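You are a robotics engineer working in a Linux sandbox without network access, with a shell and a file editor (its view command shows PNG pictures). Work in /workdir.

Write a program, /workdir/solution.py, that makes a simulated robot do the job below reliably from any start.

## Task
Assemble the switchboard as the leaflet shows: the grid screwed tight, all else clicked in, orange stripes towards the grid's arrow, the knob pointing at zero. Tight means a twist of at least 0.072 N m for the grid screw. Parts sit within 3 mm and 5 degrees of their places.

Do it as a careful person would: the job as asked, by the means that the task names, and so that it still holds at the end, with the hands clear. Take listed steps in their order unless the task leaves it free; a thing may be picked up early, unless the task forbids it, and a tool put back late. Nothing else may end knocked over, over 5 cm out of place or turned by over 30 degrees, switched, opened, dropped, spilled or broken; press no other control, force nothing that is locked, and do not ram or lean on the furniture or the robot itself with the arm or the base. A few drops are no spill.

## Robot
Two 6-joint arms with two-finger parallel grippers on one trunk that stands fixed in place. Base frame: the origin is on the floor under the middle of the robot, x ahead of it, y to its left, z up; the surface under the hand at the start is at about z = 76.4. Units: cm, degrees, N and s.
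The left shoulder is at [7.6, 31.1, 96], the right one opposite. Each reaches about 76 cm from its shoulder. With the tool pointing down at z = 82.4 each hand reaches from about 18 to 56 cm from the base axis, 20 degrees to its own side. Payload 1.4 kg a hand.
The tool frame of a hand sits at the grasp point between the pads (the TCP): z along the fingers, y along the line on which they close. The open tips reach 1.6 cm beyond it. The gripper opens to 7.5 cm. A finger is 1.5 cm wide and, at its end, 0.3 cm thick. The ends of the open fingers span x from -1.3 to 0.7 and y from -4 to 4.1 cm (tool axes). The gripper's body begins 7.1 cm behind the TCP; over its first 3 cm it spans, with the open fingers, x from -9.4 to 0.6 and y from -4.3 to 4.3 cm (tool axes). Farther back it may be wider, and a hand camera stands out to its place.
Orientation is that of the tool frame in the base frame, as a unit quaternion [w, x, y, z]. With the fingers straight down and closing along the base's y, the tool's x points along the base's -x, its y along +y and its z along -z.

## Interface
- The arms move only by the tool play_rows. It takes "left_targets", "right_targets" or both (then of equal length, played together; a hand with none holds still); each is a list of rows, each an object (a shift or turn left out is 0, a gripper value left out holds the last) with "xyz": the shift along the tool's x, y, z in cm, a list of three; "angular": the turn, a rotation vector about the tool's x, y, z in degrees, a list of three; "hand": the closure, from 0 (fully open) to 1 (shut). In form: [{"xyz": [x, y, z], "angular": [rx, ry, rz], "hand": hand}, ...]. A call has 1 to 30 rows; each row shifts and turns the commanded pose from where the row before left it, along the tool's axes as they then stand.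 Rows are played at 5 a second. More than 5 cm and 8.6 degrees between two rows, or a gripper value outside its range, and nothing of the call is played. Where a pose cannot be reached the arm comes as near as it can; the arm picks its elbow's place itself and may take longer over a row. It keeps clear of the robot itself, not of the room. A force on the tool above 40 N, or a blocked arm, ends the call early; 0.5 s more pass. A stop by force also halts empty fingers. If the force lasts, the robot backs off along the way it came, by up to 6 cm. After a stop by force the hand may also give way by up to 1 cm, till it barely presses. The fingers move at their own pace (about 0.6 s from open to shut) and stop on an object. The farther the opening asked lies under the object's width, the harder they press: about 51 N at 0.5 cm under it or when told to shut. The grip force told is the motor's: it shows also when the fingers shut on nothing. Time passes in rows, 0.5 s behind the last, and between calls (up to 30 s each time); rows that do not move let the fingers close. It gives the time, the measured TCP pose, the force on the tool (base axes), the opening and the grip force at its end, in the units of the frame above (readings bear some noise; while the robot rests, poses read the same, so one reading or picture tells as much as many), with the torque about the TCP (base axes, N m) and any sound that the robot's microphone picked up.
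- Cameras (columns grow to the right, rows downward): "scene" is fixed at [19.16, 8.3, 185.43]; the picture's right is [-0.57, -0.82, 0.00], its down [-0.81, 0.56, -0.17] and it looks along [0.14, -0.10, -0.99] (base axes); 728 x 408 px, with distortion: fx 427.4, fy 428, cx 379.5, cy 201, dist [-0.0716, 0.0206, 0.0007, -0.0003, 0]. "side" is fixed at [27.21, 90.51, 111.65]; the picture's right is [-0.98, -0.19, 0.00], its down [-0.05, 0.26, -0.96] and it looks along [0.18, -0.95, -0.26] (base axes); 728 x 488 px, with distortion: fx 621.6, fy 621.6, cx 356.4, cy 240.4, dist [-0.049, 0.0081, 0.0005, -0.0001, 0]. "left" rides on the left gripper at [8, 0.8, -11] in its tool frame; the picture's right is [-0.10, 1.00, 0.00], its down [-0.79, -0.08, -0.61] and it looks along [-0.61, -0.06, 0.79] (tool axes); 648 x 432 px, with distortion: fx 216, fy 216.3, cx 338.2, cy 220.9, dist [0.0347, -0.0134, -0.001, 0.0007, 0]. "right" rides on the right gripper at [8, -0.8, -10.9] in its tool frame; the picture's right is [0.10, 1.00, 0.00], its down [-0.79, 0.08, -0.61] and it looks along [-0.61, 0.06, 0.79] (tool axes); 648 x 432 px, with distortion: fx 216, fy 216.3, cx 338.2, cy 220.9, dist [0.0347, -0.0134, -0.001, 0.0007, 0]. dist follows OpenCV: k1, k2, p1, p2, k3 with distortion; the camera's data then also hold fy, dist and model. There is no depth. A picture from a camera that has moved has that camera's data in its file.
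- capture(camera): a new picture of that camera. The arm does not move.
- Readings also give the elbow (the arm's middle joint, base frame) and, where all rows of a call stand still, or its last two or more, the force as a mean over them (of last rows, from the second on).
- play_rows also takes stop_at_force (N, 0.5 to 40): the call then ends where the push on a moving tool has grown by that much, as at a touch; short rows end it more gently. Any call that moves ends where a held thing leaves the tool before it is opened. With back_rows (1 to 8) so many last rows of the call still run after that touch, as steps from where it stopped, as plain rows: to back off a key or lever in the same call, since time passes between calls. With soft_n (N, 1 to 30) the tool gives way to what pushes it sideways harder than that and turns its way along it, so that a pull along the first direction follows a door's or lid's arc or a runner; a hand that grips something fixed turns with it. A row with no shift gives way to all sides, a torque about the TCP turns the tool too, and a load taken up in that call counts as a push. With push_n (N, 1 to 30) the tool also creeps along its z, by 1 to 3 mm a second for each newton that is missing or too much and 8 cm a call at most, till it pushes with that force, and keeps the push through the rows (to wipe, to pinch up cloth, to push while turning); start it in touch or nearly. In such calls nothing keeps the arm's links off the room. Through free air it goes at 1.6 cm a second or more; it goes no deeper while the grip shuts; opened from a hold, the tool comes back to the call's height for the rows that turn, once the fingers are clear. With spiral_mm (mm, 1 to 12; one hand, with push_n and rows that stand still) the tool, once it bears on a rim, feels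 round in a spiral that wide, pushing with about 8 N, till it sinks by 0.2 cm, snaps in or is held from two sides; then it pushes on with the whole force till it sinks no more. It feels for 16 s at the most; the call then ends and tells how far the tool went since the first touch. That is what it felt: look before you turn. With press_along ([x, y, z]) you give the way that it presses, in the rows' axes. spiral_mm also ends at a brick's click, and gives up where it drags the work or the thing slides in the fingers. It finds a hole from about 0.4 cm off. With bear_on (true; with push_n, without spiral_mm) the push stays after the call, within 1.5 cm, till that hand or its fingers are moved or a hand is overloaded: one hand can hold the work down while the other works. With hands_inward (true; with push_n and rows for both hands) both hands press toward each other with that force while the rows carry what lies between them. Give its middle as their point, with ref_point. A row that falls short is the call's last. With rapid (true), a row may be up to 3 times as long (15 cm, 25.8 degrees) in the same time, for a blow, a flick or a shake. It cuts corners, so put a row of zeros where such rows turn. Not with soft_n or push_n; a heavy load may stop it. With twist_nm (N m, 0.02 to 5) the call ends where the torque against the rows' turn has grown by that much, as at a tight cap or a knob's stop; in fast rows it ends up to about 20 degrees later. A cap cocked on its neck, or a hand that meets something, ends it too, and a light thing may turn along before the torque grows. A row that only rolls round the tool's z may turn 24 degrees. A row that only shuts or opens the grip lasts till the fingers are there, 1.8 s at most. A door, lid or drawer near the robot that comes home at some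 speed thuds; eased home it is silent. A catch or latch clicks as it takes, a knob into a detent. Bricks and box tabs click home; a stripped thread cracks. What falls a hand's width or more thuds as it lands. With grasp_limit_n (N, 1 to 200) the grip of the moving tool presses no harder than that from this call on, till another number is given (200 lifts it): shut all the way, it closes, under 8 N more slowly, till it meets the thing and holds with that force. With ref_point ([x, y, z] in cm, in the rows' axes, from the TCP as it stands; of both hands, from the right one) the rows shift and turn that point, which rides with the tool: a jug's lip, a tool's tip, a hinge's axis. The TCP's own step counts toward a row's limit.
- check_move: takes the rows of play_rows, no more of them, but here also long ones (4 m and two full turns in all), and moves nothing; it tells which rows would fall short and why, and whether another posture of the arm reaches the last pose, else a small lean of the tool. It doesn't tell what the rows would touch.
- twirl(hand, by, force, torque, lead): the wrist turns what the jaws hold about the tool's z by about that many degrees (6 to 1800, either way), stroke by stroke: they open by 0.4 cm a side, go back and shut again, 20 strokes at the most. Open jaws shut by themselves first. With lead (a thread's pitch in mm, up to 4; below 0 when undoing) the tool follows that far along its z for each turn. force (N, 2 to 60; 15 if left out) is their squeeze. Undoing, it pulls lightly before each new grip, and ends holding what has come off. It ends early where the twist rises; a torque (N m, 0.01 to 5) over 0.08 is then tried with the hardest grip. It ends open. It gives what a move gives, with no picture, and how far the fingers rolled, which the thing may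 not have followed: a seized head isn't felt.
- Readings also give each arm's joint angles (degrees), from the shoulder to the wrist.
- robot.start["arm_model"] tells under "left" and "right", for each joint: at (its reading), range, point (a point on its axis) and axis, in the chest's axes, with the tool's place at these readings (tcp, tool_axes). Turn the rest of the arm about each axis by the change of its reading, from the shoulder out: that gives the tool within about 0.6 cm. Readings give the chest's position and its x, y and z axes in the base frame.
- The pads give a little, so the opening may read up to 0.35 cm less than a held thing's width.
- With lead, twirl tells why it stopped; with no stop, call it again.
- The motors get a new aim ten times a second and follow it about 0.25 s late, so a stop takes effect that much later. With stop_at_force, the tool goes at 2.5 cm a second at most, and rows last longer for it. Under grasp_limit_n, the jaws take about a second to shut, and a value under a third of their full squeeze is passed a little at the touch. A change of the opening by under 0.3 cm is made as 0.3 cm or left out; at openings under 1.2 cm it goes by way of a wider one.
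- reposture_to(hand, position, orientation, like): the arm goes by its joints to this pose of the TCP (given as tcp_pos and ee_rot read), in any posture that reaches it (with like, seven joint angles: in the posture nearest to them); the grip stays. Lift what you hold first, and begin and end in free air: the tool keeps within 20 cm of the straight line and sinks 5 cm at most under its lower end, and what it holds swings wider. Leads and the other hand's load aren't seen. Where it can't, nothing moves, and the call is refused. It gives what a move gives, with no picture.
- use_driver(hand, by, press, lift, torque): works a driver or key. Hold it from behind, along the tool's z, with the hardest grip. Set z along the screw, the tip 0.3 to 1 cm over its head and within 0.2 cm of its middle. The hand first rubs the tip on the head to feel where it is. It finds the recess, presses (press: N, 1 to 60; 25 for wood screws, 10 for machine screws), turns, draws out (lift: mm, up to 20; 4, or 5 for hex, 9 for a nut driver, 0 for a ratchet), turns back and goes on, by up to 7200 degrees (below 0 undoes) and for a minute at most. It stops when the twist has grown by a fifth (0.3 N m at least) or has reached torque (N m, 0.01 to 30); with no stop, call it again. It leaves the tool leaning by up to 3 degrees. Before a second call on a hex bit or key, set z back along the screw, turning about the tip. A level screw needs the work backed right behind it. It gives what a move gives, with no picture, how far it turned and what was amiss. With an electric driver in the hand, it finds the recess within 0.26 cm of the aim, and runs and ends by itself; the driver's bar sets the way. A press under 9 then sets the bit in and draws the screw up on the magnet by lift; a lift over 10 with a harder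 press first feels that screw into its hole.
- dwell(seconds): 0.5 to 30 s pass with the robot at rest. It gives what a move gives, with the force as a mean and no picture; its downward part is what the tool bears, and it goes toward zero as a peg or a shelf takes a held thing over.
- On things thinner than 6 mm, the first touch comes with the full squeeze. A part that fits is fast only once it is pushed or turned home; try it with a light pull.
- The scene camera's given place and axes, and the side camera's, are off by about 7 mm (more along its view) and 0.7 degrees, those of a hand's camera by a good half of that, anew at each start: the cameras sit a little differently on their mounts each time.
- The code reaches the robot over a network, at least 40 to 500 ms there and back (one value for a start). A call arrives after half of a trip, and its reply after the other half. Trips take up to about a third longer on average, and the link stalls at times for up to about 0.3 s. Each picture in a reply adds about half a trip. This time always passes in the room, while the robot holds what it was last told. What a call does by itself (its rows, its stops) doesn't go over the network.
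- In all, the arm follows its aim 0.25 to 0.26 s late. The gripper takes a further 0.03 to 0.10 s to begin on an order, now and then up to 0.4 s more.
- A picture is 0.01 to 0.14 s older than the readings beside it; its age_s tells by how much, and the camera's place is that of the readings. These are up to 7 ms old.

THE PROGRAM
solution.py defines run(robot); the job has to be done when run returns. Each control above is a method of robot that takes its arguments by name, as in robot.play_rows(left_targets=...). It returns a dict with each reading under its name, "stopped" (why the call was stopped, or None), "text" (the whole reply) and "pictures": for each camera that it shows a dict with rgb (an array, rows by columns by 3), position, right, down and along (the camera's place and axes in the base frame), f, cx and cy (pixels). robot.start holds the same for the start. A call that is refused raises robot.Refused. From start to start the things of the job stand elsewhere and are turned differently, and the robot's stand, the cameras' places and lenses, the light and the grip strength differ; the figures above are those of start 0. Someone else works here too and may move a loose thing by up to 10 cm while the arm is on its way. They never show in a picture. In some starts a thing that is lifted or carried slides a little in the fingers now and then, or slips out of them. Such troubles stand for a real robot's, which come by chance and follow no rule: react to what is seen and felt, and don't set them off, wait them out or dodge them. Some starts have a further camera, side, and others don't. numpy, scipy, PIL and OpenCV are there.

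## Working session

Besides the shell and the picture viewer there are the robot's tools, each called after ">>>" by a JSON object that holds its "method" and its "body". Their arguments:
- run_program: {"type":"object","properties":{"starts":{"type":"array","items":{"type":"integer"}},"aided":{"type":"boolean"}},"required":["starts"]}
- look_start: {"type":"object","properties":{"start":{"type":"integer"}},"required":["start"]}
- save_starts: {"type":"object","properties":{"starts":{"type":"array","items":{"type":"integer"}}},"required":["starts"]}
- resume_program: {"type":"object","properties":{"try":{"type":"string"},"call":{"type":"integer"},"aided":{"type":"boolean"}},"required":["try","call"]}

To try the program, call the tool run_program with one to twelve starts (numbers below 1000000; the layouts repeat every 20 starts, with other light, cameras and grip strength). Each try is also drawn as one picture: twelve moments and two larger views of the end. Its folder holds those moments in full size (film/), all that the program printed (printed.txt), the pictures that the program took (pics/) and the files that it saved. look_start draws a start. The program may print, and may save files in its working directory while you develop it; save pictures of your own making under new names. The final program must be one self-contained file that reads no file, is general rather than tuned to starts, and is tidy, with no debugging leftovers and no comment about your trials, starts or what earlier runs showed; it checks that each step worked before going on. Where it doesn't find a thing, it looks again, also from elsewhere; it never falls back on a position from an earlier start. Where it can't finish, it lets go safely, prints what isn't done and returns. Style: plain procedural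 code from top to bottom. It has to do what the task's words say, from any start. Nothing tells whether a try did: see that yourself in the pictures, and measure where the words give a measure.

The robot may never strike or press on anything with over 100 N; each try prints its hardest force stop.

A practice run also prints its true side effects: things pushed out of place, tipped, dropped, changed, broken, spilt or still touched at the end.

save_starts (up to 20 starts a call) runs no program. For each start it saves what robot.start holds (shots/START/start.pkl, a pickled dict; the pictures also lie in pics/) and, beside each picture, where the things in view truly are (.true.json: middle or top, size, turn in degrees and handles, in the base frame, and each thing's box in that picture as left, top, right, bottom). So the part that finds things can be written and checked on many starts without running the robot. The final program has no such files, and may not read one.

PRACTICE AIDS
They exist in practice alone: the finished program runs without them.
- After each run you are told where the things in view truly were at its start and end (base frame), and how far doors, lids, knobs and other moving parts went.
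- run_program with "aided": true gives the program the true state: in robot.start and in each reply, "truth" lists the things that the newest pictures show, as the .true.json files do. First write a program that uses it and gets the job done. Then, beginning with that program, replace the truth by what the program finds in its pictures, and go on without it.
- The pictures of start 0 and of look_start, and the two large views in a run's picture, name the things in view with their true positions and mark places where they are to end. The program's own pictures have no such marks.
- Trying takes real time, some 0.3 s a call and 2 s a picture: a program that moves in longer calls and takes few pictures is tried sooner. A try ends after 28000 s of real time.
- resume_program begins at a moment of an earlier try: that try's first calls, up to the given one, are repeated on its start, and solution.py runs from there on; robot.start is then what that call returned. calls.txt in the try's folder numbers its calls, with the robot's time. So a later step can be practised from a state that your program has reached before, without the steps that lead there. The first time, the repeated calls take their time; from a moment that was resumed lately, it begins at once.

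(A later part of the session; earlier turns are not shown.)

```bash
cd /workdir && cat src/h_find.py src/i_look.py
```

```text
# ---------------------------------------------------------------- telling from colours what lies where
# A tone is a paint as it looks on a top face (even index) or on a side face (odd index).

TO_TONE = np.array([[1 / 3, 1 / 3, 1 / 3], [1, -1, 0], [0, 1, -1]])
TONES = (COLOURS @ TO_TONE.T)[:, None] + [(0, 0, 0), (-0.42, 0.07, 0.08)]
TONE_LEEWAYS = np.hypot(LEEWAYS[:, None], [(0, 0, 0), (0.045, 0.2, 0.25)])
TONES[PAINT["steel"]], TONE_LEEWAYS[PAINT["steel"]] = TONES[PAINT["steel"], 0] + (0, 0.02, 0.02), LEEWAYS[PAINT["steel"]]
TONES, TONE_LEEWAYS = TONES.reshape(-1, 3).astype(np.float32), TONE_LEEWAYS.reshape(-1, 3).astype(np.float32)


def tone_of(paint, normal):
    return 2 * paint + (normal[..., 2] < 0.55)


def spots_of(rows, columns):
    return np.stack(np.meshgrid(columns, rows), -1).reshape(-1, 2)


def balance(view):
    """Take out the camera's colour cast and the uneven light, by what the board and the cloth look like."""
    rows, columns = (np.arange(4, size, 9) for size in view.rgb.shape[:2])
    paint = cast(view.robot + scenery(), view.pose[:3, 3], sight_lines(view, spots_of(rows, columns)))[2]
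    off = (np.log(view.rgb[np.ix_(rows, columns)].reshape(-1, 3) + 6) - COLOURS[paint]) @ TO_TONE.T
    grounds = [some for some in (paint == PAINT["wood"], paint == PAINT["cloth"]) if some.sum() > 40]
    if not grounds:
        return
    usual = np.mean([np.median(off[some], axis=0) for some in grounds], axis=0)
    plain = np.any(grounds, axis=0) & (np.abs(off - usual) < (0.8, 0.08, 0.1)).all(1)
    sums = cv2.GaussianBlur(np.c_[plain * (off - usual)[:, 0], plain].reshape(len(rows), -1, 2), (0, 0), 4.5)
    light = cv2.resize(sums[..., 0] / (sums[..., 1] + 0.02), view.rgb.shape[1::-1])[..., None]
    view.rgb = np.maximum((view.rgb + 6) * np.exp(-light - inv(TO_TONE) @ usual) - 6, 0).astype(np.float32)


def long_runs(mask, length):
    """The part of a mask that holds straight runs of this length."""
    mask, runs = cv2.dilate(np.uint8(mask), np.ones((2, 2), np.uint8)), np.zeros(mask.shape, np.uint8)
    for angle in np.radians(range(0, 180, 6)):
        line, (x, y) = np.zeros((length, length), np.uint8), np.rint(length // 2 * np.r_[np.cos(angle), np.sin(angle)])
        cv2.line(line, (int(length // 2 - x), int(length // 2 - y)), (int(length // 2 + x), int(length // 2 + y)), 1)
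        runs |= cv2.dilate(cv2.erode(mask, line, borderValue=0), line[::-1, ::-1])
    return cv2.dilate(runs, np.ones((5, 5), np.uint8)) > 0


def evidence(view, bodies, window=None, stride=1):
    """For each tone and pixel: how much better the tone explains the pixel than the bodies known to be there."""
    size = np.array(view.rgb.shape[1::-1])
    low, high = (np.zeros(2, int), size) if window is None else np.clip(np.rint(window).astype(int), 0, size)
    columns, rows = (np.arange(min(a, c - 2), max(b, min(a, c - 2) + 2), stride) for a, b, c in zip(low, high, size))
    rays = sight_lines(view, spots_of(rows, columns))
    depth, which, paint, normal = cast(view.robot + bodies, view.pose[:3, 3], rays)
    rgb = cv2.GaussianBlur(view.rgb, (0, 0), 0.5 * stride)[np.ix_(rows, columns)] + 6
    light, red, green = np.moveaxis(np.log(rgb) @ TO_TONE.T.astype(np.float32), -1, 0)
    grain = (1.2 * np.exp(-light)) ** 2
    tones, (hue, brighter, darker) = TONES.T[:, :, None, None], TONE_LEEWAYS.T[:, :, None, None]
    step = light - tones[0]
    likeness = np.exp(-0.5 * ((step / np.where(step > 0, brighter, darker)) ** 2
                              + ((red - tones[1]) ** 2 + 0.6 * (green - tones[2]) ** 2) / (hue ** 2 + grain)))
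    known, expected = tone_of(paint, normal).reshape(light.shape), np.zeros_like(light)
    near = np.ones((1 + 2 * (2 // stride),) * 2, np.uint8)
    for tone in np.unique(known):
        alike = likeness[tone]
        if tone == 2 * PAINT["cloth"]:
            alike = np.maximum(alike, 0.6 * likeness[2 * PAINT["leaf"]])
        expected = np.maximum(expected, alike * cv2.dilate(np.uint8(known == tone), near))
    border = cv2.morphologyEx(np.uint8(known // 2), cv2.MORPH_GRADIENT, np.ones((3, 3), np.uint8)) > 0
    gains = np.log((likeness + 0.08) / (np.maximum(expected, 0.15 * border) + 0.08))
    ground, cloth, dark = (cv2.erode(np.uint8(np.isin(known // 2, [PAINT[name] for name in names])), near) > 0
                           for names in (("wood", "cloth"), ("cloth",), ("black", "brass", "hole")))
    dark &= np.array([getattr(body, "kind", "") in ("box", "grid") for body in view.robot + bodies])[which].reshape(dark.shape)
    pink = red - 0.31 * green
    bare = np.float32(cloth & (pink > 0.07) & (pink < 0.17))
    sums = cv2.GaussianBlur(np.dstack([bare * (pink - 0.096), bare]), (0, 0), 7)
    pink -= cloth * np.maximum(sums[..., 0] / (sums[..., 1] + 0.02), 0)
    grey = np.clip((0.052 - pink) / 0.022, -2, 2) - cloth * np.clip((green - 0.1) / 0.02, 0, 4)
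    spot = cv2.morphologyEx(cv2.morphologyEx(light, cv2.MORPH_CLOSE, near), cv2.MORPH_TOPHAT, np.ones((21, 21), np.uint8))
    shine = np.clip(np.minimum((spot - 0.27) / 0.08, grey + 1.5), -2, 2)
    steel = np.select([ground, dark], [grey, shine], np.minimum(0.5 * gains[2 * PAINT["steel"]], 0.4))
    gains[2 * PAINT["steel"]:][:2] = np.minimum(steel, (light - 3.5) / 0.1) * ~long_runs(steel > 0.5, 41)
    blind = np.isin(paint, (PAINT["other"], PAINT["paper"])) | (which < len(view.robot))
    gains[:, cv2.dilate(np.uint8(blind.reshape(light.shape)), near) > 0] = 0
    return Record(view=view, low=np.array([columns[0], rows[0]]), stride=stride, gains=gains,
                  depth=depth.reshape(light.shape).astype(np.float32), rays=rays.reshape(light.shape + (3,)))


def window_round(view, point, radius):
    corners = project(view, point + radius * lattice((-1, 1), (-1, 1), (-0.7, 0.7)))
    return np.array([corners.min(0) - 3, corners.max(0) + 3])


def spread_directions(count):
    height, angle = np.linspace(-1, 1, 2 * count + 1)[1::2], np.arange(count) * np.pi * (3 - np.sqrt(5))
    return np.c_[np.sqrt(1 - height ** 2)[:, None] * np.c_[np.cos(angle), np.sin(angle)], height]


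DIRECTIONS = spread_directions(120)


def skin_of(shape, count=700):
    """Points spread over a solid's surface, with their normals, areas and paints, and from where each one shows."""
    if hasattr(shape, "skin"):
        return shape.skin
    hulls, found = [ConvexHull(part.corners) for part in shape.pieces], []
    cell = sum(hull.area for hull in hulls) / count
    for part, hull in zip(shape.pieces, hulls):
        triangles = hull.points[hull.simplices]
        areas = np.cumsum(norm(np.cross(triangles[:, 1] - triangles[:, 0], triangles[:, 2] - triangles[:, 0]), axis=1)) / 2
        index = np.arange(max(30, int(areas[-1] / cell)))
        at = np.searchsorted(areas, (index + 0.5) / len(index) * areas[-1])
        shares = (index[:, None] * (0.754878, 0.569840) + 0.5) % 1
        shares = np.where(shares.sum(1, keepdims=True) > 1, 1 - shares, shares)
        points = triangles[at, 0] + np.einsum("nk,nkj->nj", shares, triangles[at, 1:] - triangles[at, :1])
        found.append(np.c_[points, hull.equations[at, :3], np.full((len(at), 2), (areas[-1] / len(at), part.paint))])
    found, body = np.vstack(found), [Record(shape=shape, pose=np.eye(4))]
    outside = found[:, :3] + 0.015 * found[:, 3:6]
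    shows = np.array([cast(body, 100 * way, outside - 100 * way)[0] > 1 for way in DIRECTIONS])
    keep = np.random.default_rng(0).permutation(np.flatnonzero(shows.any(0)))
    found = found[keep].astype(np.float32)
    shape.skin = Record(point=found[:, :3], normal=found[:, 3:6], area=found[:, 6], paint=found[:, 7].astype(int),
                        shows=shows[:, keep] | (DIRECTIONS @ found[:, 3:6].T < 0.1))
    return shape.skin


def support(shape, frames, evidences, share=1.0):
    """For each pose of the solid: the evidence summed over the pixels that it would cover, and how many they are."""
    skin = skin_of(shape)
    some = slice(int(len(skin.point) * share))
    total, covered = np.zeros(len(frames)), np.zeros(len(frames))
    tone = 2 * skin.paint[some] + (frames[:, 2, :3].astype(np.float32) @ skin.normal[some].T < 0.55)
    for each in evidences:
        to_camera = (inv(each.view.pose) @ frames).astype(np.float32)
        local = np.swapaxes(to_camera[:, :3, :3] @ skin.point[some].T + to_camera[:, :3, 3:], 1, 2)
        eye = -np.einsum("nij,ni->nj", to_camera[:, :3, :3], to_camera[:, :3, 3])
        facing = np.maximum(eye @ skin.normal[some].T - (skin.normal * skin.point).sum(1)[some], 0)
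        depth = np.maximum(local[..., 2], 2)
        column, row = np.moveaxis(np.rint((pixels(each.view, local) - each.low) / each.stride).astype(int), -1, 0)
        height, width = each.depth.shape
        inside = (column >= 0) & (column < width) & (row >= 0) & (row < height) & (depth > 2)
        at = np.where(inside, row * width + column, 0)
        shows = skin.shows[((eye - shape.middle) @ DIRECTIONS.T).argmax(1), some]
        area = (inside & shows & (depth < each.depth.ravel()[at] + 0.4)) * facing * skin.area[some] / depth ** 3
        area *= each.view.focal.prod() / share
        total += (area * each.gains.ravel()[tone * (height * width) + at]).sum(1)
        covered += area.sum(1)
    return total, covered


# How each kind can lie: the turns from upright about its own x and y.
SIDES, ENDS, OVER = [(90, 0, 0), (-90, 0, 0)], [(0, 90, 0), (0, -90, 0)], [(180, 0, 0)]
RESTS = {kind: [turn(vector) for vector in [(0, 0, 0)] + others] for kinds, others in (
    (("box", "grid", "plate", "driver"), []),
    (("rocker", "indicator", "fuse", "socket", "regulator"), SIDES + OVER + ENDS),
    (("knob",), SIDES[:1] + OVER)) for kind in kinds}


def relief(bodies, centre, radius, cell, spread=1):
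    """A function that tells how high the bodies reach at places round the centre, within so many cells."""
    steps, eye = np.arange(-radius, radius, cell), np.r_[centre[:2], 5000.0]
    depth = cast(bodies, eye, lattice(steps, steps, [TABLE_Z - eye[2]]))[0]
    heights = cv2.dilate((eye[2] + (TABLE_Z - eye[2]) * depth).reshape(len(steps), -1), np.ones((spread, spread)))

    def height_at(places):
        index = np.clip(np.rint((places[..., :2] - centre[:2] + radius) / cell).astype(int), 0, len(steps) - 1)
        return heights[index[..., 0], index[..., 1]]

    return height_at


def laid_down(shape, middles, axes, height_at):
    """Poses of the solid with its middle over these places, let down till it touches."""
    feet = np.vstack([shape.corners[::1 + len(shape.corners) // 40], skin_of(shape).point[:40]]) - shape.middle
    feet = feet @ np.swapaxes(axes, 1, 2)
    heights = (height_at(middles[:, None, :2] + feet[..., :2]) - feet[..., 2]).max(1)
    return poses(np.c_[middles[:, :2], heights] - axes @ shape.middle, axes)


def rough_poses(body, seed, evidences, height_at):
    """Of many resting poses round the seed: the best upright one, and the best few with another rest or yaw."""
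    shape, rests = body.shape, np.array(RESTS[body.kind])
    steps = shape.radius * (np.linspace(-0.45, 0.45, 4) if shape.radius < 6 else np.linspace(-0.7, 0.7, 12))
    rest, yaw, x, y = lattice(range(len(rests)), range(0, 360, 15), steps, steps).T
    axes, skin = turns(2, yaw) @ rests[rest.astype(int)], skin_of(shape)
    bulk = np.average(skin.point, axis=0, weights=skin.area) - shape.middle
    frames = laid_down(shape, seed[:2] + np.c_[x, y] - (axes @ bulk)[:, :2], axes, height_at)
    total, best = support(shape, frames, evidences, 0.2)[0], []
    for allowed in (rest == 0, True, True, True)[:2 + len(rests) // 2]:
        at = np.where(allowed, total, -np.inf).argmax()
        best.append(frames[at])
        total[(rest == rest[at]) & ((np.abs(wrap(yaw - yaw[at])) < 50) | (body.kind == "knob"))] = -np.inf
    return best


def polish(body, frame, evidences, height_at, doubts, rounds=6, count=120, share=0.5):
    """Move a resting pose till it has the most support. Returns it, its support and the pixels covered."""
    shape, random = body.shape, np.random.default_rng(0)
    mean, spread, middle = np.zeros(6), np.diag(doubts), carry(frame, shape.middle)
    for _ in range(rounds):
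        twists = mean + np.vstack([np.zeros(6), random.normal(size=(count, 6)) @ spread.T])
        axes = Rotation.from_rotvec(np.radians(twists[:, 3:])).as_matrix() @ frame[:3, :3]
        frames = laid_down(shape, middle + twists[:, :3], axes, height_at)
        frames[:, 2, 3] += twists[:, 2]
        total, covered = support(shape, frames, evidences, share)
        tilt = np.abs(axes[:, 2] @ np.array(RESTS[body.kind])[:, 2].T).max(1)
        order = np.argsort(covered.mean() * (twists[:, 2] ** 2 + 1.5 * (1 - tilt)) - total)
        best = twists[order[:count // 8]]
        mean, spread = best.mean(0), root_of(0.8 * np.cov(best.T) + 0.25 * spread @ spread.T)
    total, covered = support(shape, frames[order[:1]], evidences)
    return Record(kind=body.kind, shape=shape, pose=frames[order[0]], total=total[0], covered=covered[0])


def best_poses(body, seed, evidences, height_at):
    """The best supported pose near the seed, and the upright one too if it is not far behind."""
    tilt = 0.3 if body.shape.radius > 6 else 6
    doubts = np.array([min(0.15 * body.shape.radius, 0.9)] * 2 + [0.1, tilt, tilt, 7])
    found = [polish(body, frame, evidences, height_at, doubts, 4, 64, 0.35)
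             for frame in rough_poses(body, seed, evidences, height_at)]
    best = max(found, key=lambda each: each.total)
    kept = [best] + found[:1] * int(best.pose[2, 2] < 0.9 and found[0].total > 0.7 * best.total)
    return [polish(body, each.pose, evidences, height_at, 0.5 * doubts) for each in kept if each.total > 0]


def seeds_of(wanted, evidences, count):
    """The places where the most of the wanted bodies' paints shows unexplained."""
    radius = np.mean([body.shape.radius for body in wanted])
    paints = np.unique(np.concatenate([body.shape.paints for body in wanted]))
    cell, corner = min(0.4, radius / 4), np.array([5.0, -75.0])
    heap, seen = np.zeros((2, int(88 / cell), int(150 / cell)), np.float32)
    for each in evidences:
        gain = each.gains[np.r_[2 * paints, 2 * paints + 1]].max(0)
        depth = np.minimum(each.depth, 200) + min(0.45 * radius, 1.6) / np.minimum(each.rays[..., 2], -0.2)
        cells = ((each.view.pose[:2, 3] + each.rays[..., :2] * depth[..., None] - corner) / cell).astype(int)
        near = depth < 45 if radius > 1 else depth * norm(each.rays, axis=-1) < 31
        good = (gain != 0) & near & ((cells >= 0) & (cells < heap.shape)).all(-1)
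        np.add.at(heap, tuple(cells[good].T), np.maximum(gain[good] - 0.5, 0))
        np.add.at(seen, tuple(cells[good].T), 1)
    heap, seen = (cv2.GaussianBlur(each, (0, 0), 0.42 * radius / cell) for each in (heap, seen))
    heap, seeds = heap / (seen + (0.25 if radius > 1 else 5)), []
    while len(seeds) < count and heap.max() > 0.02:
        row, column = np.unravel_index(heap.argmax(), heap.shape)
        seeds.append(np.r_[corner + cell * (np.array([row, column]) + 0.5), BOARD_Z + 0.3 * min(radius, 4)])
< truncated lines 242-423 >
...body.kind: body for body in wanted}.values() if near
              for offer in best_poses(body, seed, near, height_at) if offer.total > 0.2 * offer.covered]
    least = 0.5 * max((offer.total for offer in offers), default=0)
    offers = [turned_right(offer, near, bodies, height_at) for offer in offers if offer.total > least]
    return [offer for offer in offers if convincing(offer)]


def search(wanted, evidences, bodies, seeds):
    """Where the wanted bodies lie, as pairs of a body and its find, shared out so as to have the most support."""
    sites = []
    for seed in seeds:
        for offer in offers_at(seed, wanted, evidences, bodies):
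            same = [site for site in sites if norm(middle_of(site[0]) - middle_of(offer)) < max(0.75 * offer.shape.radius, 1)]
            same[0].append(offer) if same else sites.append([offer])
        if sum(max(offer.share for offer in site) > 0.7 for site in sites) >= len(wanted):
            break
    best = [[max((offer for offer in site if offer.kind == body.kind), key=worth, default=None) for site in sites]
            for body in wanted]
    table = np.array([[worth(offer) for offer in row] for row in best]).reshape(len(wanted), -1)
    return [(wanted[a], best[a][b]) for a, b in zip(*linear_sum_assignment(-table)) if best[a][b] is not None]


def worth(offer):
    return 0 if offer is None else offer.total * offer.share


# ---------------------------------------------------------------- looking at things, and looking for them

LEVEL = np.array([1, 1, 0.1, 0.3, 0.3, 6])
SLIDE = np.array([0.8, 0.8, 0, 0, 0, 4])
SEATED = np.array([0.05, 0.05, 0.03, 0.3, 0.3, 0.5])
SLIP = np.array([0.8, 0.04, 0.5, 1.5, 7, 1.5])
LOOKALIKES = (("rocker", "indicator", "fuse"), ("socket", "regulator"))
OVERVIEW = ((0, 4), (-2, 27), (-12, -8), (-8, -28), (8, -18))


def things_of(*kinds):
    return [thing for thing in world.things if thing.kind in kinds]


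def find_board(views):
    """The pose of the rectangle of the board's size that is the most wood-coloured against its surroundings."""
    x, y = np.meshgrid(np.arange(-5, 95, 0.5), np.arange(-75, 75, 0.5), indexing="ij")
    points, yellows, counts = np.stack([x, y, np.full_like(x, BOARD_Z)], -1), 0, 0.2
    for view in views:
        colour, rays = np.log(sample(view.rgb, project(view, points)) + 6), points - view.pose[:3, 3]
        shown, yellow = in_picture(view, carry(inv(view.pose), points)), colour[..., 1] - colour[..., 2]
        if len(views) > 1:
            shown &= (unit(rays)[..., 2] < -0.4) & (cast(view.robot, view.pose[:3, 3], rays.reshape(-1, 3))[0] > 1).reshape(x.shape)
        cloth = np.percentile(yellow[shown], 25) if len(views) == 1 else TONES[2 * PAINT["cloth"], 2]
        yellows, counts = yellows + shown * (np.clip(yellow - cloth, 0, 0.24) - 0.12), counts + shown
    x_near, y_near = np.meshgrid(*[np.arange(-46, 46.1, 0.5)] * 2, indexing="ij")
    best = []
    for yaw in np.arange(-20, 20.1, 0.5):
        along = np.stack([x_near, y_near], -1) @ turn((0, 0, yaw))[:2, :2]
        out = (np.abs(along) - SHAPES["board"].high[:2]).max(-1)
        mask = np.clip(-out, -0.5, 0.5) * np.where(out > -3, out < 2.5, 0.15)
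        score = cv2.filter2D(np.float32(yellows / counts), -1, np.float32(mask), borderType=cv2.BORDER_CONSTANT)
        best.append((score.max(), x.ravel()[score.argmax()], y.ravel()[score.argmax()], BOARD_Z, yaw))
    score, *place = max(best)
    return flat(*place) if score > 25 else None


def found_share(view, group):
    """Fit a group of things to the picture: for each the count of edge points and the share of them that was found."""
    return dict(zip(group, zip(*fit_things(view, group)))) if group else {}


def overall(shares):
    count, share = np.reshape(list(shares), (-1, 2)).T
    return count.sum(), count @ share / max(count.sum(), 1)


def fit_afresh(view, group):
    """Fit a group that shows poorly, once as it is and once as if it had slid, and keep the better, or neither."""
    memory, outcomes = remember(), []
    for slack in (0, 0.4, 1):
        restore(memory)
        loosen(group[0], slack * (SLIP if group[0].holder else SLIDE if group[0].kind in ("board", "box") else 0.8 * LEVEL))
        for part in group[1:]:
            loosen(part, 0.12 * slack * LEVEL)
        shares = found_share(view, group)
        outcomes.append((overall(shares.values())[1] - 0.13 * np.sqrt(slack), shares, remember()))
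        if outcomes[-1][0] > 0.66:
            break
    score, shares, state = max(outcomes, key=lambda outcome: outcome[0])
    restore(state if score > 0.42 else memory)
    return shares if score > 0.42 else {thing: (count, 0) for thing, (count, _) in shares.items()}


def agreement(view, groups):
    """The mean share of edges found, over the groups at rest that show well; None unless there are several."""
    counts = [overall(view.shares[thing] for thing in group) for group in groups if group[0].holder is None]
    shares = [share for count, share in counts if count >= 30]
    return np.mean(shares) if len(shares) > 1 else None


def doubt_arm(view, groups, memory):
    """Where most things show off their places at once, try whether the arm's error has been misjudged instead.

    Returns the state from before the picture, with more doubt of the arm if that explains the picture."""
    before, shares, after = agreement(view, groups), view.shares, remember()
    view.all_off = before is not None and before < 0.5
    for slack in (0.25, 0.6) if view.all_off else ():
        restore(memory)
        world.doubt[view.hand.slot, view.hand.slot] += np.diag((slack * ERROR_DOUBT) ** 2)
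        doubtful, view.shares = remember(), found_share(view, list(shares))
        if (agreement(view, groups) or 0) > max(0.6, before + 0.2):
            return doubtful
    restore(after)
    view.shares = shares
    return memory


def refine(view, ignore=()):
    """Refine all poses by a picture. view.seen and view.missed list what showed as it should, and what did not."""
    things = [thing for thing in scenery(ignore)[:-3]
              if thing.holder in (None, view.hand) and thing.kind not in ("driver", "screw")]
    groups = [[thing for thing in family(root) if thing in things] for root in things if root.host is None]
    for root, *_ in groups:
        loosen(root, 0.015 * LEVEL if root.holder is None else 0.06 * SLIP)
    memory, view.shares = remember(), found_share(view, things)
    memory = doubt_arm(view, groups, memory)
    counts = [overall(view.shares[thing] for thing in group) for group in groups]
    poor = [(count, group) for group, (count, share) in zip(groups, counts)
            if count >= 8 and share < 0.64 or any(view.shares[thing][0] > 150 and view.shares[thing][1] < 0.6 for thing in group)]
    if poor:
        restore(memory)
        view.shares.update(found_share(view, [thing for thing in things if not any(thing in group for _, group in poor)]))
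    for count, group in sorted(poor, key=lambda each: -each[0]):
        if count >= 45 or group[0].holder is not None:
            view.shares.update(fit_afresh(view, group))
    view.seen = [thing for thing, (count, share) in view.shares.items() if count >= 8 and share > 0.38]
    view.missed = [thing for thing, (count, share) in view.shares.items() if count >= 30 and share <= 0.38]


def look(hand, ignore=()):
    """Take a picture and refine by it. If all seems off, the arm may still have been settling: look once more."""
    view = take_view(hand)
    memory = remember()
    refine(view, ignore)
    if view.all_off:
        restore(memory)
        play(hand, [{}] * 3)
        view = take_view(hand)
        refine(view, ignore)
    return view


def look_at(point, distance, earlier=(), ignore=()):
    """Bring a camera to where it sees the point, unlike the earlier views if it can, and look."""
    lines, offers = [unit(point - view.pose[:3, 3]) for view in earlier], []
    for hand in world.hands:
        cost, tool = viewpoint(hand, point, distance, lines)
        cost += 0.8 * hand.parked + norm(point - hand.shoulder[:3, 3]) / 12 + 5 * (hand.held is not None)
        offers.append((cost, hand, tool))
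    _, hand, tool = min(offers, key=lambda offer: offer[0])
    if tool is not None:
        travel(hand, tool, None if hand.held else FULL_OPENING)
    view = look(hand, ignore)
    balance(view)
    return view


def whole(thing):
    """A thing and all that sits in it, as one body."""
    parts = family(thing)
    shape = thing.shape if len(parts) == 1 else solid(*[
        piece(carry(inv(thing.pose) @ part.pose, each.corners), list(PAINTS)[each.paint])
        for part in parts for each in part.shape.pieces])
    return Record(kind=thing.kind, shape=shape, thing=thing)


def take_find(thing, offer):
    """Box and plate look the same either way round; they count as facing the way they did."""
    flip = thing.kind in ("box", "plate") and offer.pose[:3, 0] @ thing.pose[:3, 0] < 0
    put(thing, offer.pose @ flat(0, 0, 0, 180 * flip), 0.7 * pose_doubts(offer))


def find_in(views, things):
    """Search the pictures for those of the things that are lost, the large ones first."""
    evidences = [evidence(view, scenery(), stride=1 if things[0].kind == "screw" else 2) for view in views]
    for kinds in (["box"], ["grid"], ["plate"], ["driver"], sum(LOOKALIKES, ()), ["knob"], ["screw"]):
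        wanted = [whole(thing) for thing in things if thing.lost and thing.kind in kinds]
        if wanted:
            for body, offer in search(wanted, evidences, scenery(), seeds_of(wanted, evidences, len(wanted) + 7)):
                take_find(body.thing, offer)
                explain(evidences, offer)
    return not any(thing.lost and thing.kind != "driver" for thing in things)


def lose(thing):
    for part in family(thing):
        part.lost = True


def seek(things, near=None):
    """Look for things: round a point first, then all over the board, then from close by."""
    board, tiny = world.things[0], things[0].kind == "screw"
    for thing in things:
        lose(thing)
    tours = [([carry(board.pose, (*spot, 0)) for spot in OVERVIEW], 29)] * (not tiny)
    tours += [([carry(board.pose, (x, y, 0)) for y in ys], 20)
              for x, ys in ((14, (10, -6, -22)), (-2, (-30, -14, 2)), (-16, (2, -16, -34)), (6, (20, 34)), (-14, (34, 18)))]
    if near is not None:
        tours = [([near, near], 18 if tiny else 26)] * 2 + tours
    earlier = []
    for points, distance in tours:
        for point in points:
            earlier.append(look_at(point, distance, earlier if point is near else ()))
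        if find_in(earlier[-max(len(points), 4):], things):
            return True
    return False


def inspect(thing):
    """Look at a loose thing closely from two sides and settle how it lies. Tells whether it is there."""
    views, middle, body = [], middle_of(thing), whole(thing)
    for _ in range(2):
        views.append(look_at(middle, 14 + body.shape.radius, views, ignore=family(thing)))
    others, stride = scenery(family(thing)), 1 + (body.shape.radius > 6)
    evidences = [evidence(view, others, window_round(view, middle, body.shape.radius + 2.5), stride) for view in views]
    rivals = [Record(kind=kind, shape=SHAPES[kind]) for kinds in LOOKALIKES if thing.kind in kinds for kind in kinds]
    seeds = seeds_of([body], evidences, 1) if thing.kind == "screw" else []
    offers = offers_at(seeds[0] if seeds else middle, rivals or [body], evidences, others)
    best = max((offer for offer in offers if offer.kind == thing.kind), key=worth, default=None)
    if best is None or best.share < 0.45 or best.total < 0.93 * max(offer.total for offer in offers):
        return False
    take_find(thing, best)
    return True


def sight(hand, part):
    """Look from where the hand is and refine the poses; tells whether the part shows about where it was thought."""
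    world.view = view = look(hand)
    if part.kind != "screw":
        return part in view.seen
    balance(view)
    found = refit_screw(part, view)
    hidden, held = found.covered < 30, part.holder is not None
    if found.share > (0.65 if held else 0.5) and not hidden:
        part.pose, part.grip = found.pose, inv(tool_of(hand)) @ found.pose
    return found.share > 0.5 or hidden or held


def faces_right(part, view):
    """Whether the picture shows the part's markings where they are thought to be, rather than on another side."""
    balance(view)
    evidences = [evidence(view, scenery([part]), window_round(view, middle_of(part), part.shape.radius + 1))]
    totals = [exact_support(Record(shape=part.shape, pose=part.pose @ flat(0, 0, 0, yaw)), evidences)[0]
              for yaw in (0, *(range(20, 341, 20) if part.kind == "knob" else [180]))]
    return part.kind not in VARIANTS or totals[0] > max(totals[1:]) - 10


def learn_arm(hand, point):
    """Learn how a hand's camera sits, and from pictures of the box near the point how its arm is off."""
    board, box = world.things[:2]
    views = []
    for distance in (25, 22, 24, 20, 26, 23):
        _, tool = viewpoint(hand, point, distance, [unit(point - view.pose[:3, 3]) for view in views])
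        if tool is None or not travel(hand, tool, FULL_OPENING):
            continue
        hand.calibrated = hand.calibrated or calibrate_camera(hand)
        if box.lost:
            view = take_view(hand)
            balance(view)
            if find_in([view], [box]):
                put(box, flat(*box.pose[:2, 3], BOARD_Z, yaw_of(box.pose)), (2.5, 2.5, 0.02, 0.05, 0.05, 4))
                fit_things(view, [box])
        views.append(look(hand, [board]))
        if sum(box in view.seen for view in views) >= 3 and hand.calibrated:
            return True
    return False


def get_ready():
    """Find the board and the box, and get to know both arms. Tells whether that has worked."""
    for hand in world.hands:
        park(hand)
    frame = find_board([make_view(world.robot.capture(camera="scene")["pictures"]["scene"])])
    for hand in world.hands:
        if frame is None:
            travel(hand, pointing((42, 0.3 * hand.shoulder[1, 3], 112), 0, -15), FULL_OPENING)
            frame = find_board([take_view(hand)])
    if frame is None:
        return False
    board, point = add_thing("board", frame, np.zeros(6)), carry(frame, (-5, 0, 0))
    for kind in ("box", "grid", "plate", "driver", "knob", "screw", "screw") + 3 * ("rocker",) + sum(LOOKALIKES, ()):
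        add_thing(kind, frame, np.zeros(6)).lost = True
    for hand in sorted(world.hands, key=lambda hand: norm(hand.shoulder[:3, 3] - point)):
        if not learn_arm(hand, point) and not (find_box() and learn_arm(hand, middle_of(world.things[1]))):
            return False
    frame = find_board([look_at(carry(frame, (0, y, 0)), 29, ignore=[board]) for y in (-27, 0, 27)])
    put(board, board.pose if frame is None else frame, (0.6, 0.6, 0.01, 0.03, 0.03, 0.6))
    return True
```

```bash
cd /workdir && sed -n 240,425p src/h_find.py
```

```text
        row, column = np.unravel_index(heap.argmax(), heap.shape)
        seeds.append(np.r_[corner + cell * (np.array([row, column]) + 0.5), BOARD_Z + 0.3 * min(radius, 4)])
        cv2.circle(heap, (int(column), int(row)), int(1.15 * radius / cell), 0, -1)
    return seeds


def covered_by(body, each):
    """The pixels of an evidence that the body would cover, with its depth and tone at each."""
    rays, eye = each.rays.reshape(-1, 3), each.view.pose[:3, 3]
    near = np.flatnonzero(norm(np.cross(unit(rays), middle_of(body) - eye), axis=1) < body.shape.radius)
    depth, _, paint, normal = cast([body], eye, rays[near])
    met = depth < each.depth.ravel()[near] + 0.4
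    return near[met], depth[met], tone_of(paint, normal)[met]


def exact_support(body, evidences):
    """Like support, but pixel by pixel, so that small markings tell."""
    total, covered = 0.0, 0
    for each in evidences:
        at, _, tone = covered_by(body, each)
        total += each.gains.reshape(len(TONES), -1)[tone, at].sum() * each.stride ** 2
        covered += len(at) * each.stride ** 2
    return total, covered


def explain(evidences, body):
    """What a body that has been found covers is no evidence for others."""
    for each in evidences:
        mask = np.zeros(each.depth.shape, np.uint8)
        mask.ravel()[covered_by(body, each)[0]] = 1
        each.gains[:, cv2.dilate(mask, np.ones((3, 3), np.uint8)) > 0] = 0


def fit_outline(body, views, others, doubts):
    """Refine a body's pose from its edges in pictures whose cameras' poses are known. Returns the share found."""
    start, pivot, root, state = body.pose, middle_of(body), np.diag(doubts), np.zeros(6)
    marks = [(view, edge_points(view, [body], view.robot + others, 4)) for view in views]
    marks, found = [(view, each) for view, each in marks if len(each.body)], []
    for reach in (4, 3, 2) if marks else ():
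        measured = []
        for view, each in marks:
            local, spots, across = place_marks(view, [body], each)
            measured.append(edge_responses(view, spots, across, each.step, reach)
                            + (mark_slopes(view, local, across, pivot) @ root,))
        state, _, found = best_move(*map(np.concatenate, zip(*measured)), state, reach / 3)
        body.pose = nudged(start, root @ state, pivot)
    return np.sum(found) / (len(found) + 3)


def pose_doubts(body):
    tilt = 0.3 if body.shape.radius > 6 else 7 if body.kind == "screw" else 3
    return np.array([0.2, 0.2, 0.08, tilt, tilt, max(tilt, 12 / body.shape.radius)])


VARIANTS = dict(grid=(180,), rocker=(180,), socket=(90, 180, 270), regulator=(90, 180, 270), knob=range(8, 360, 8))


def turned_right(offer, evidences, others, height_at):
    """Of the poses that share the offer's outline, the one that its markings speak for."""
    views, variants = [each.view for each in evidences], []
    fit_outline(offer, views, others, pose_doubts(offer))
    frames = [offer.pose] + [nudged(offer.pose, np.r_[0, 0, 0, 180 * offer.pose[:3, 0]], middle_of(offer))] * (offer.kind == "knob")
    for frame, yaw in itertools.product(frames, (0, *VARIANTS.get(offer.kind, ()))):
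        variant = Record(kind=offer.kind, shape=offer.shape, pose=frame @ flat(0, 0, 0, yaw))
        if offer.kind in ("rocker", "socket", "regulator"):
            variant = polish(offer, variant.pose, evidences, height_at, pose_doubts(offer) * (1.5, 1.5, 1, 1, 1, 1), 5, 80)
            fit_outline(variant, views, others, pose_doubts(offer))
        variant.total, variant.covered = exact_support(variant, evidences)
        variants.append(variant)
    best = max(variants, key=lambda variant: variant.total + 4 * variant.pose[2, 2] * np.sqrt(offer.covered) * (offer.kind == "knob"))
    best.share = fit_outline(best, views, others, pose_doubts(offer))
    return best


def screw_cover(middles, axes, sunk, eyes, rays, fat):
    """How much of each pixel the screws would cover. Against wood they look slimmer than against black."""
    distance, sight = norm(middles - eyes, axis=1, keepdims=True), unit(middles - eyes)
    across = unit(np.cross(sight, axes + 1e-4))
    along = np.cross(across, sight)
    a, b = (np.float32(way * distance) @ rays.T for way in (along, across))
    sine, cosine = (np.abs(np.float32(way * axes).sum(1, keepdims=True)) for way in (along, sight))
    outside = []
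    for radius, middle, half in ((0.35, 0.54, 0.19), (0.14, sunk / 2, 0.74 - sunk / 2)):
        flatness = np.maximum(cosine, 0.3)
        past = np.maximum(np.abs(a - middle * sine) - half * sine + radius * (flatness - cosine), 0) / flatness
        reach = np.hypot(past, b) + 1e-6
        outside.append((reach - radius) * reach / (np.hypot(past / flatness, b) + 1e-6))
    return 0.5 - 0.5 * np.tanh((np.minimum(*outside) - fat) * 175 / np.float32(distance))


def screw_frames(states):
    """Screws' poses about their middles, from the place, the height of the lowest point, the tilt and the yaw."""
    sine, cosine = np.abs(np.sin(np.radians(states[:, 3]))), np.cos(np.radians(states[:, 3]))
    rise = np.maximum(0.8 * cosine + 0.17 * sine, 0.4 * sine - np.minimum(0.4 * cosine, 0.8 * cosine))
    return poses(states[:, :3] + np.outer(rise, UP), turns(2, states[:, 4]) @ turns(1, states[:, 3]))


def grey_patches(point, evidences, leeway):
    """For each picture: the camera's pose, the sight lines that pass near the point unhindered,
    and how steel-grey each looks."""
    patches = []
    for each in evidences:
        rays, gain = unit(each.rays.reshape(-1, 3)), each.gains[2 * PAINT["steel"]].ravel()
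        line, free = point - each.view.pose[:3, 3], (each.depth * norm(each.rays, axis=-1)).ravel()
        near = (norm(np.cross(rays, line), axis=1) < 1.7) & (gain != 0) & (free > norm(line) - leeway)
        patches.append((each.view.pose, np.float32(rays[near]), 0.5 + gain[near] / 4))
    return patches


def screw_misfit(frames, shifts, patches, fat=0.0):
    """Cover less greyness, for screws' poses about their middles and two sideways shifts of each camera."""
    sunk = 0.65 * (frames[0, 2, 2] > 0.99 and frames[0, 2, 3] < BOARD_Z + 1)
    return np.hstack([screw_cover(frames[:, :3, 3], frames[:, :3, 2], sunk,
                                  camera[:3, 3] + shifts[:, 2 * k:2 * k + 2] @ camera[:3, :2].T, rays, fat) - grey
                      for k, (camera, rays, grey) in enumerate(patches)])


def fit_screw(frames_of, start, patches, camera_doubt, fat=0.0):
    """Fit a screw whose pose follows from a few numbers, each in units of its doubt."""
    count, grey = len(start), np.concatenate([patch[2] for patch in patches])
    state = np.r_[start, np.zeros(2 * len(patches))]
    for _ in range(9):
        states = state + 0.02 * np.eye(len(state) + 1, len(state), -1)
        frames = frames_of(states[:, :count])
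        miss = screw_misfit(frames, camera_doubt * states[:, count:], patches, fat) / 0.6
        slopes = (miss[1:] - miss[0]) / 0.02
        state = state - np.linalg.solve(slopes @ slopes.T + 1.5 * np.eye(len(state)), slopes @ miss[0] + state)
    shape, cover = SHAPES["screw"], 0.6 * miss[0] + grey
    totals = [4 * some.sum() for some in np.split(cover * (grey - 0.25), np.cumsum([len(patch[2]) for patch in patches]))]
    return Record(kind="screw", shape=shape, pose=frames[0] @ pose(-shape.middle), cost=miss[0] @ miss[0] + state @ state,
                  covered=cover.sum(), total=sum(totals), second=sorted(totals)[-2],
                  share=cover @ grey / (cover @ cover + (1 - cover) @ np.maximum(2 * grey - 1, 0) + 3))


def screw_at(seed, evidences, height_at):
    """The screw that best fits the grey outlines near the seed: lying, on its head, leaning, or in the strip."""
    patches, steps, starts, found = grey_patches(seed, evidences, 1.2), np.linspace(-0.7, 0.7, 6), [], []
    for tilt, lowest, leeway in ((78, 0, 2), (180, 0, 2), (40, -0.6, 15), (115, 0.6, 15)):
        states = lattice(seed[0] + steps, seed[1] + steps, [0], [tilt], range(0, 360, 360 if tilt == 180 else 20))
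        states[:, 2] = height_at(screw_frames(states) @ (0, 0, lowest, 1))
        misses = screw_misfit(screw_frames(states), np.zeros((1, 2 * len(patches))), patches)
        in_leaflet = gaps(screw_frames(states)[:, :3] @ (0, 0, -0.8, 1), scenery()[-1:]) < -0.25
        starts.append((states[((misses ** 2).sum(1) + 1e4 * in_leaflet).argmin()], (1, 1, 0.06, leeway, 50), 1 + leeway / 70))
    starts += [(np.r_[hole, 0, 0], (0.12, 0.12, 0.05, 1, 1), 0.7)
               for hole in carry(world.things[0].pose, STRIP_HOLES) if norm(hole - seed) < 1.3]
    for start, doubts, odds in starts:
        found.append(fit_screw(lambda states: screw_frames(start + states * doubts), np.zeros(5), patches, 0.06))
        found[-1].cost *= odds
    return min(found, key=lambda each: each.cost)


def refit_screw(screw, view):
    """The screw as one more picture shows it. In the fingers it may have slid and tipped."""
    head, middle = carry(screw.pose, (0, 0, 1.4)), middle_of(screw)
    patches = grey_patches(middle, [evidence(view, scenery([screw]), window_round(view, middle, 2.4))], 0.55)
    held, tip_shows = screw.holder is not None, angle_between(screw.pose[:3, 2], view.pose[:3, 3] - head) > 20
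    axes = np.diag((0.09, 0.09, 0.07, 1, 1, 4 * tip_shows))
    if held:
        axes = both_axes(tool_of(screw.holder)) * (0.1, 0.02, 0.1, 2 * tip_shows, 4 * tip_shows, 0.5 * tip_shows)

    def frames_of(states):
        twists = states @ axes.T
        spins = Rotation.from_rotvec(np.radians(twists[:, 3:])).as_matrix()
        return poses(head + twists[:, :3] + spins @ (middle - head), spins @ screw.pose[:3, :3])

    starts = lattice((0, -3, 3), [0], [0], [0], (0, -2, 2), [0])[:9 if held else 1]
    return min((fit_screw(frames_of, start, patches, 0.015, 0.075 * held) for start in starts), key=lambda each: each.cost)


def convincing(offer):
    return offer.share > (0.2 if offer.kind == "driver" else 0.35) and offer.total > 0.25 * offer.covered + 3 * np.sqrt(offer.covered) + 5


def offers_at(seed, wanted, evidences, bodies):
    """The best pose near the seed for each of the wanted kinds, from the pictures that show the most there."""
    probe = Record(shape=SHAPES["knob"], pose=pose(seed))
    near = [each for each in evidences if in_picture(each.view, carry(inv(each.view.pose), seed), -20)]
    near = sorted(near, key=lambda each: -np.count_nonzero(each.gains[0].ravel()[covered_by(probe, each)[0]]))[:3]
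    height_at = relief([body for body in bodies if body is not SHELF], seed,
                       2 + 1.8 * max(body.shape.radius for body in wanted), 0.2)
    if near and wanted[0].kind == "screw":
        offers = [screw_at(seed, near, height_at)]
        return [offer for offer in offers if convincing(offer) and offer.second > 15]
    offers = [offer for body in {body.kind: body for body in wanted}.values() if near
              for offer in best_poses(body, seed, near, height_at) if offer.total > 0.2 * offer.covered]
    least = 0.5 * max((offer.total for offer in offers), default=0)
```

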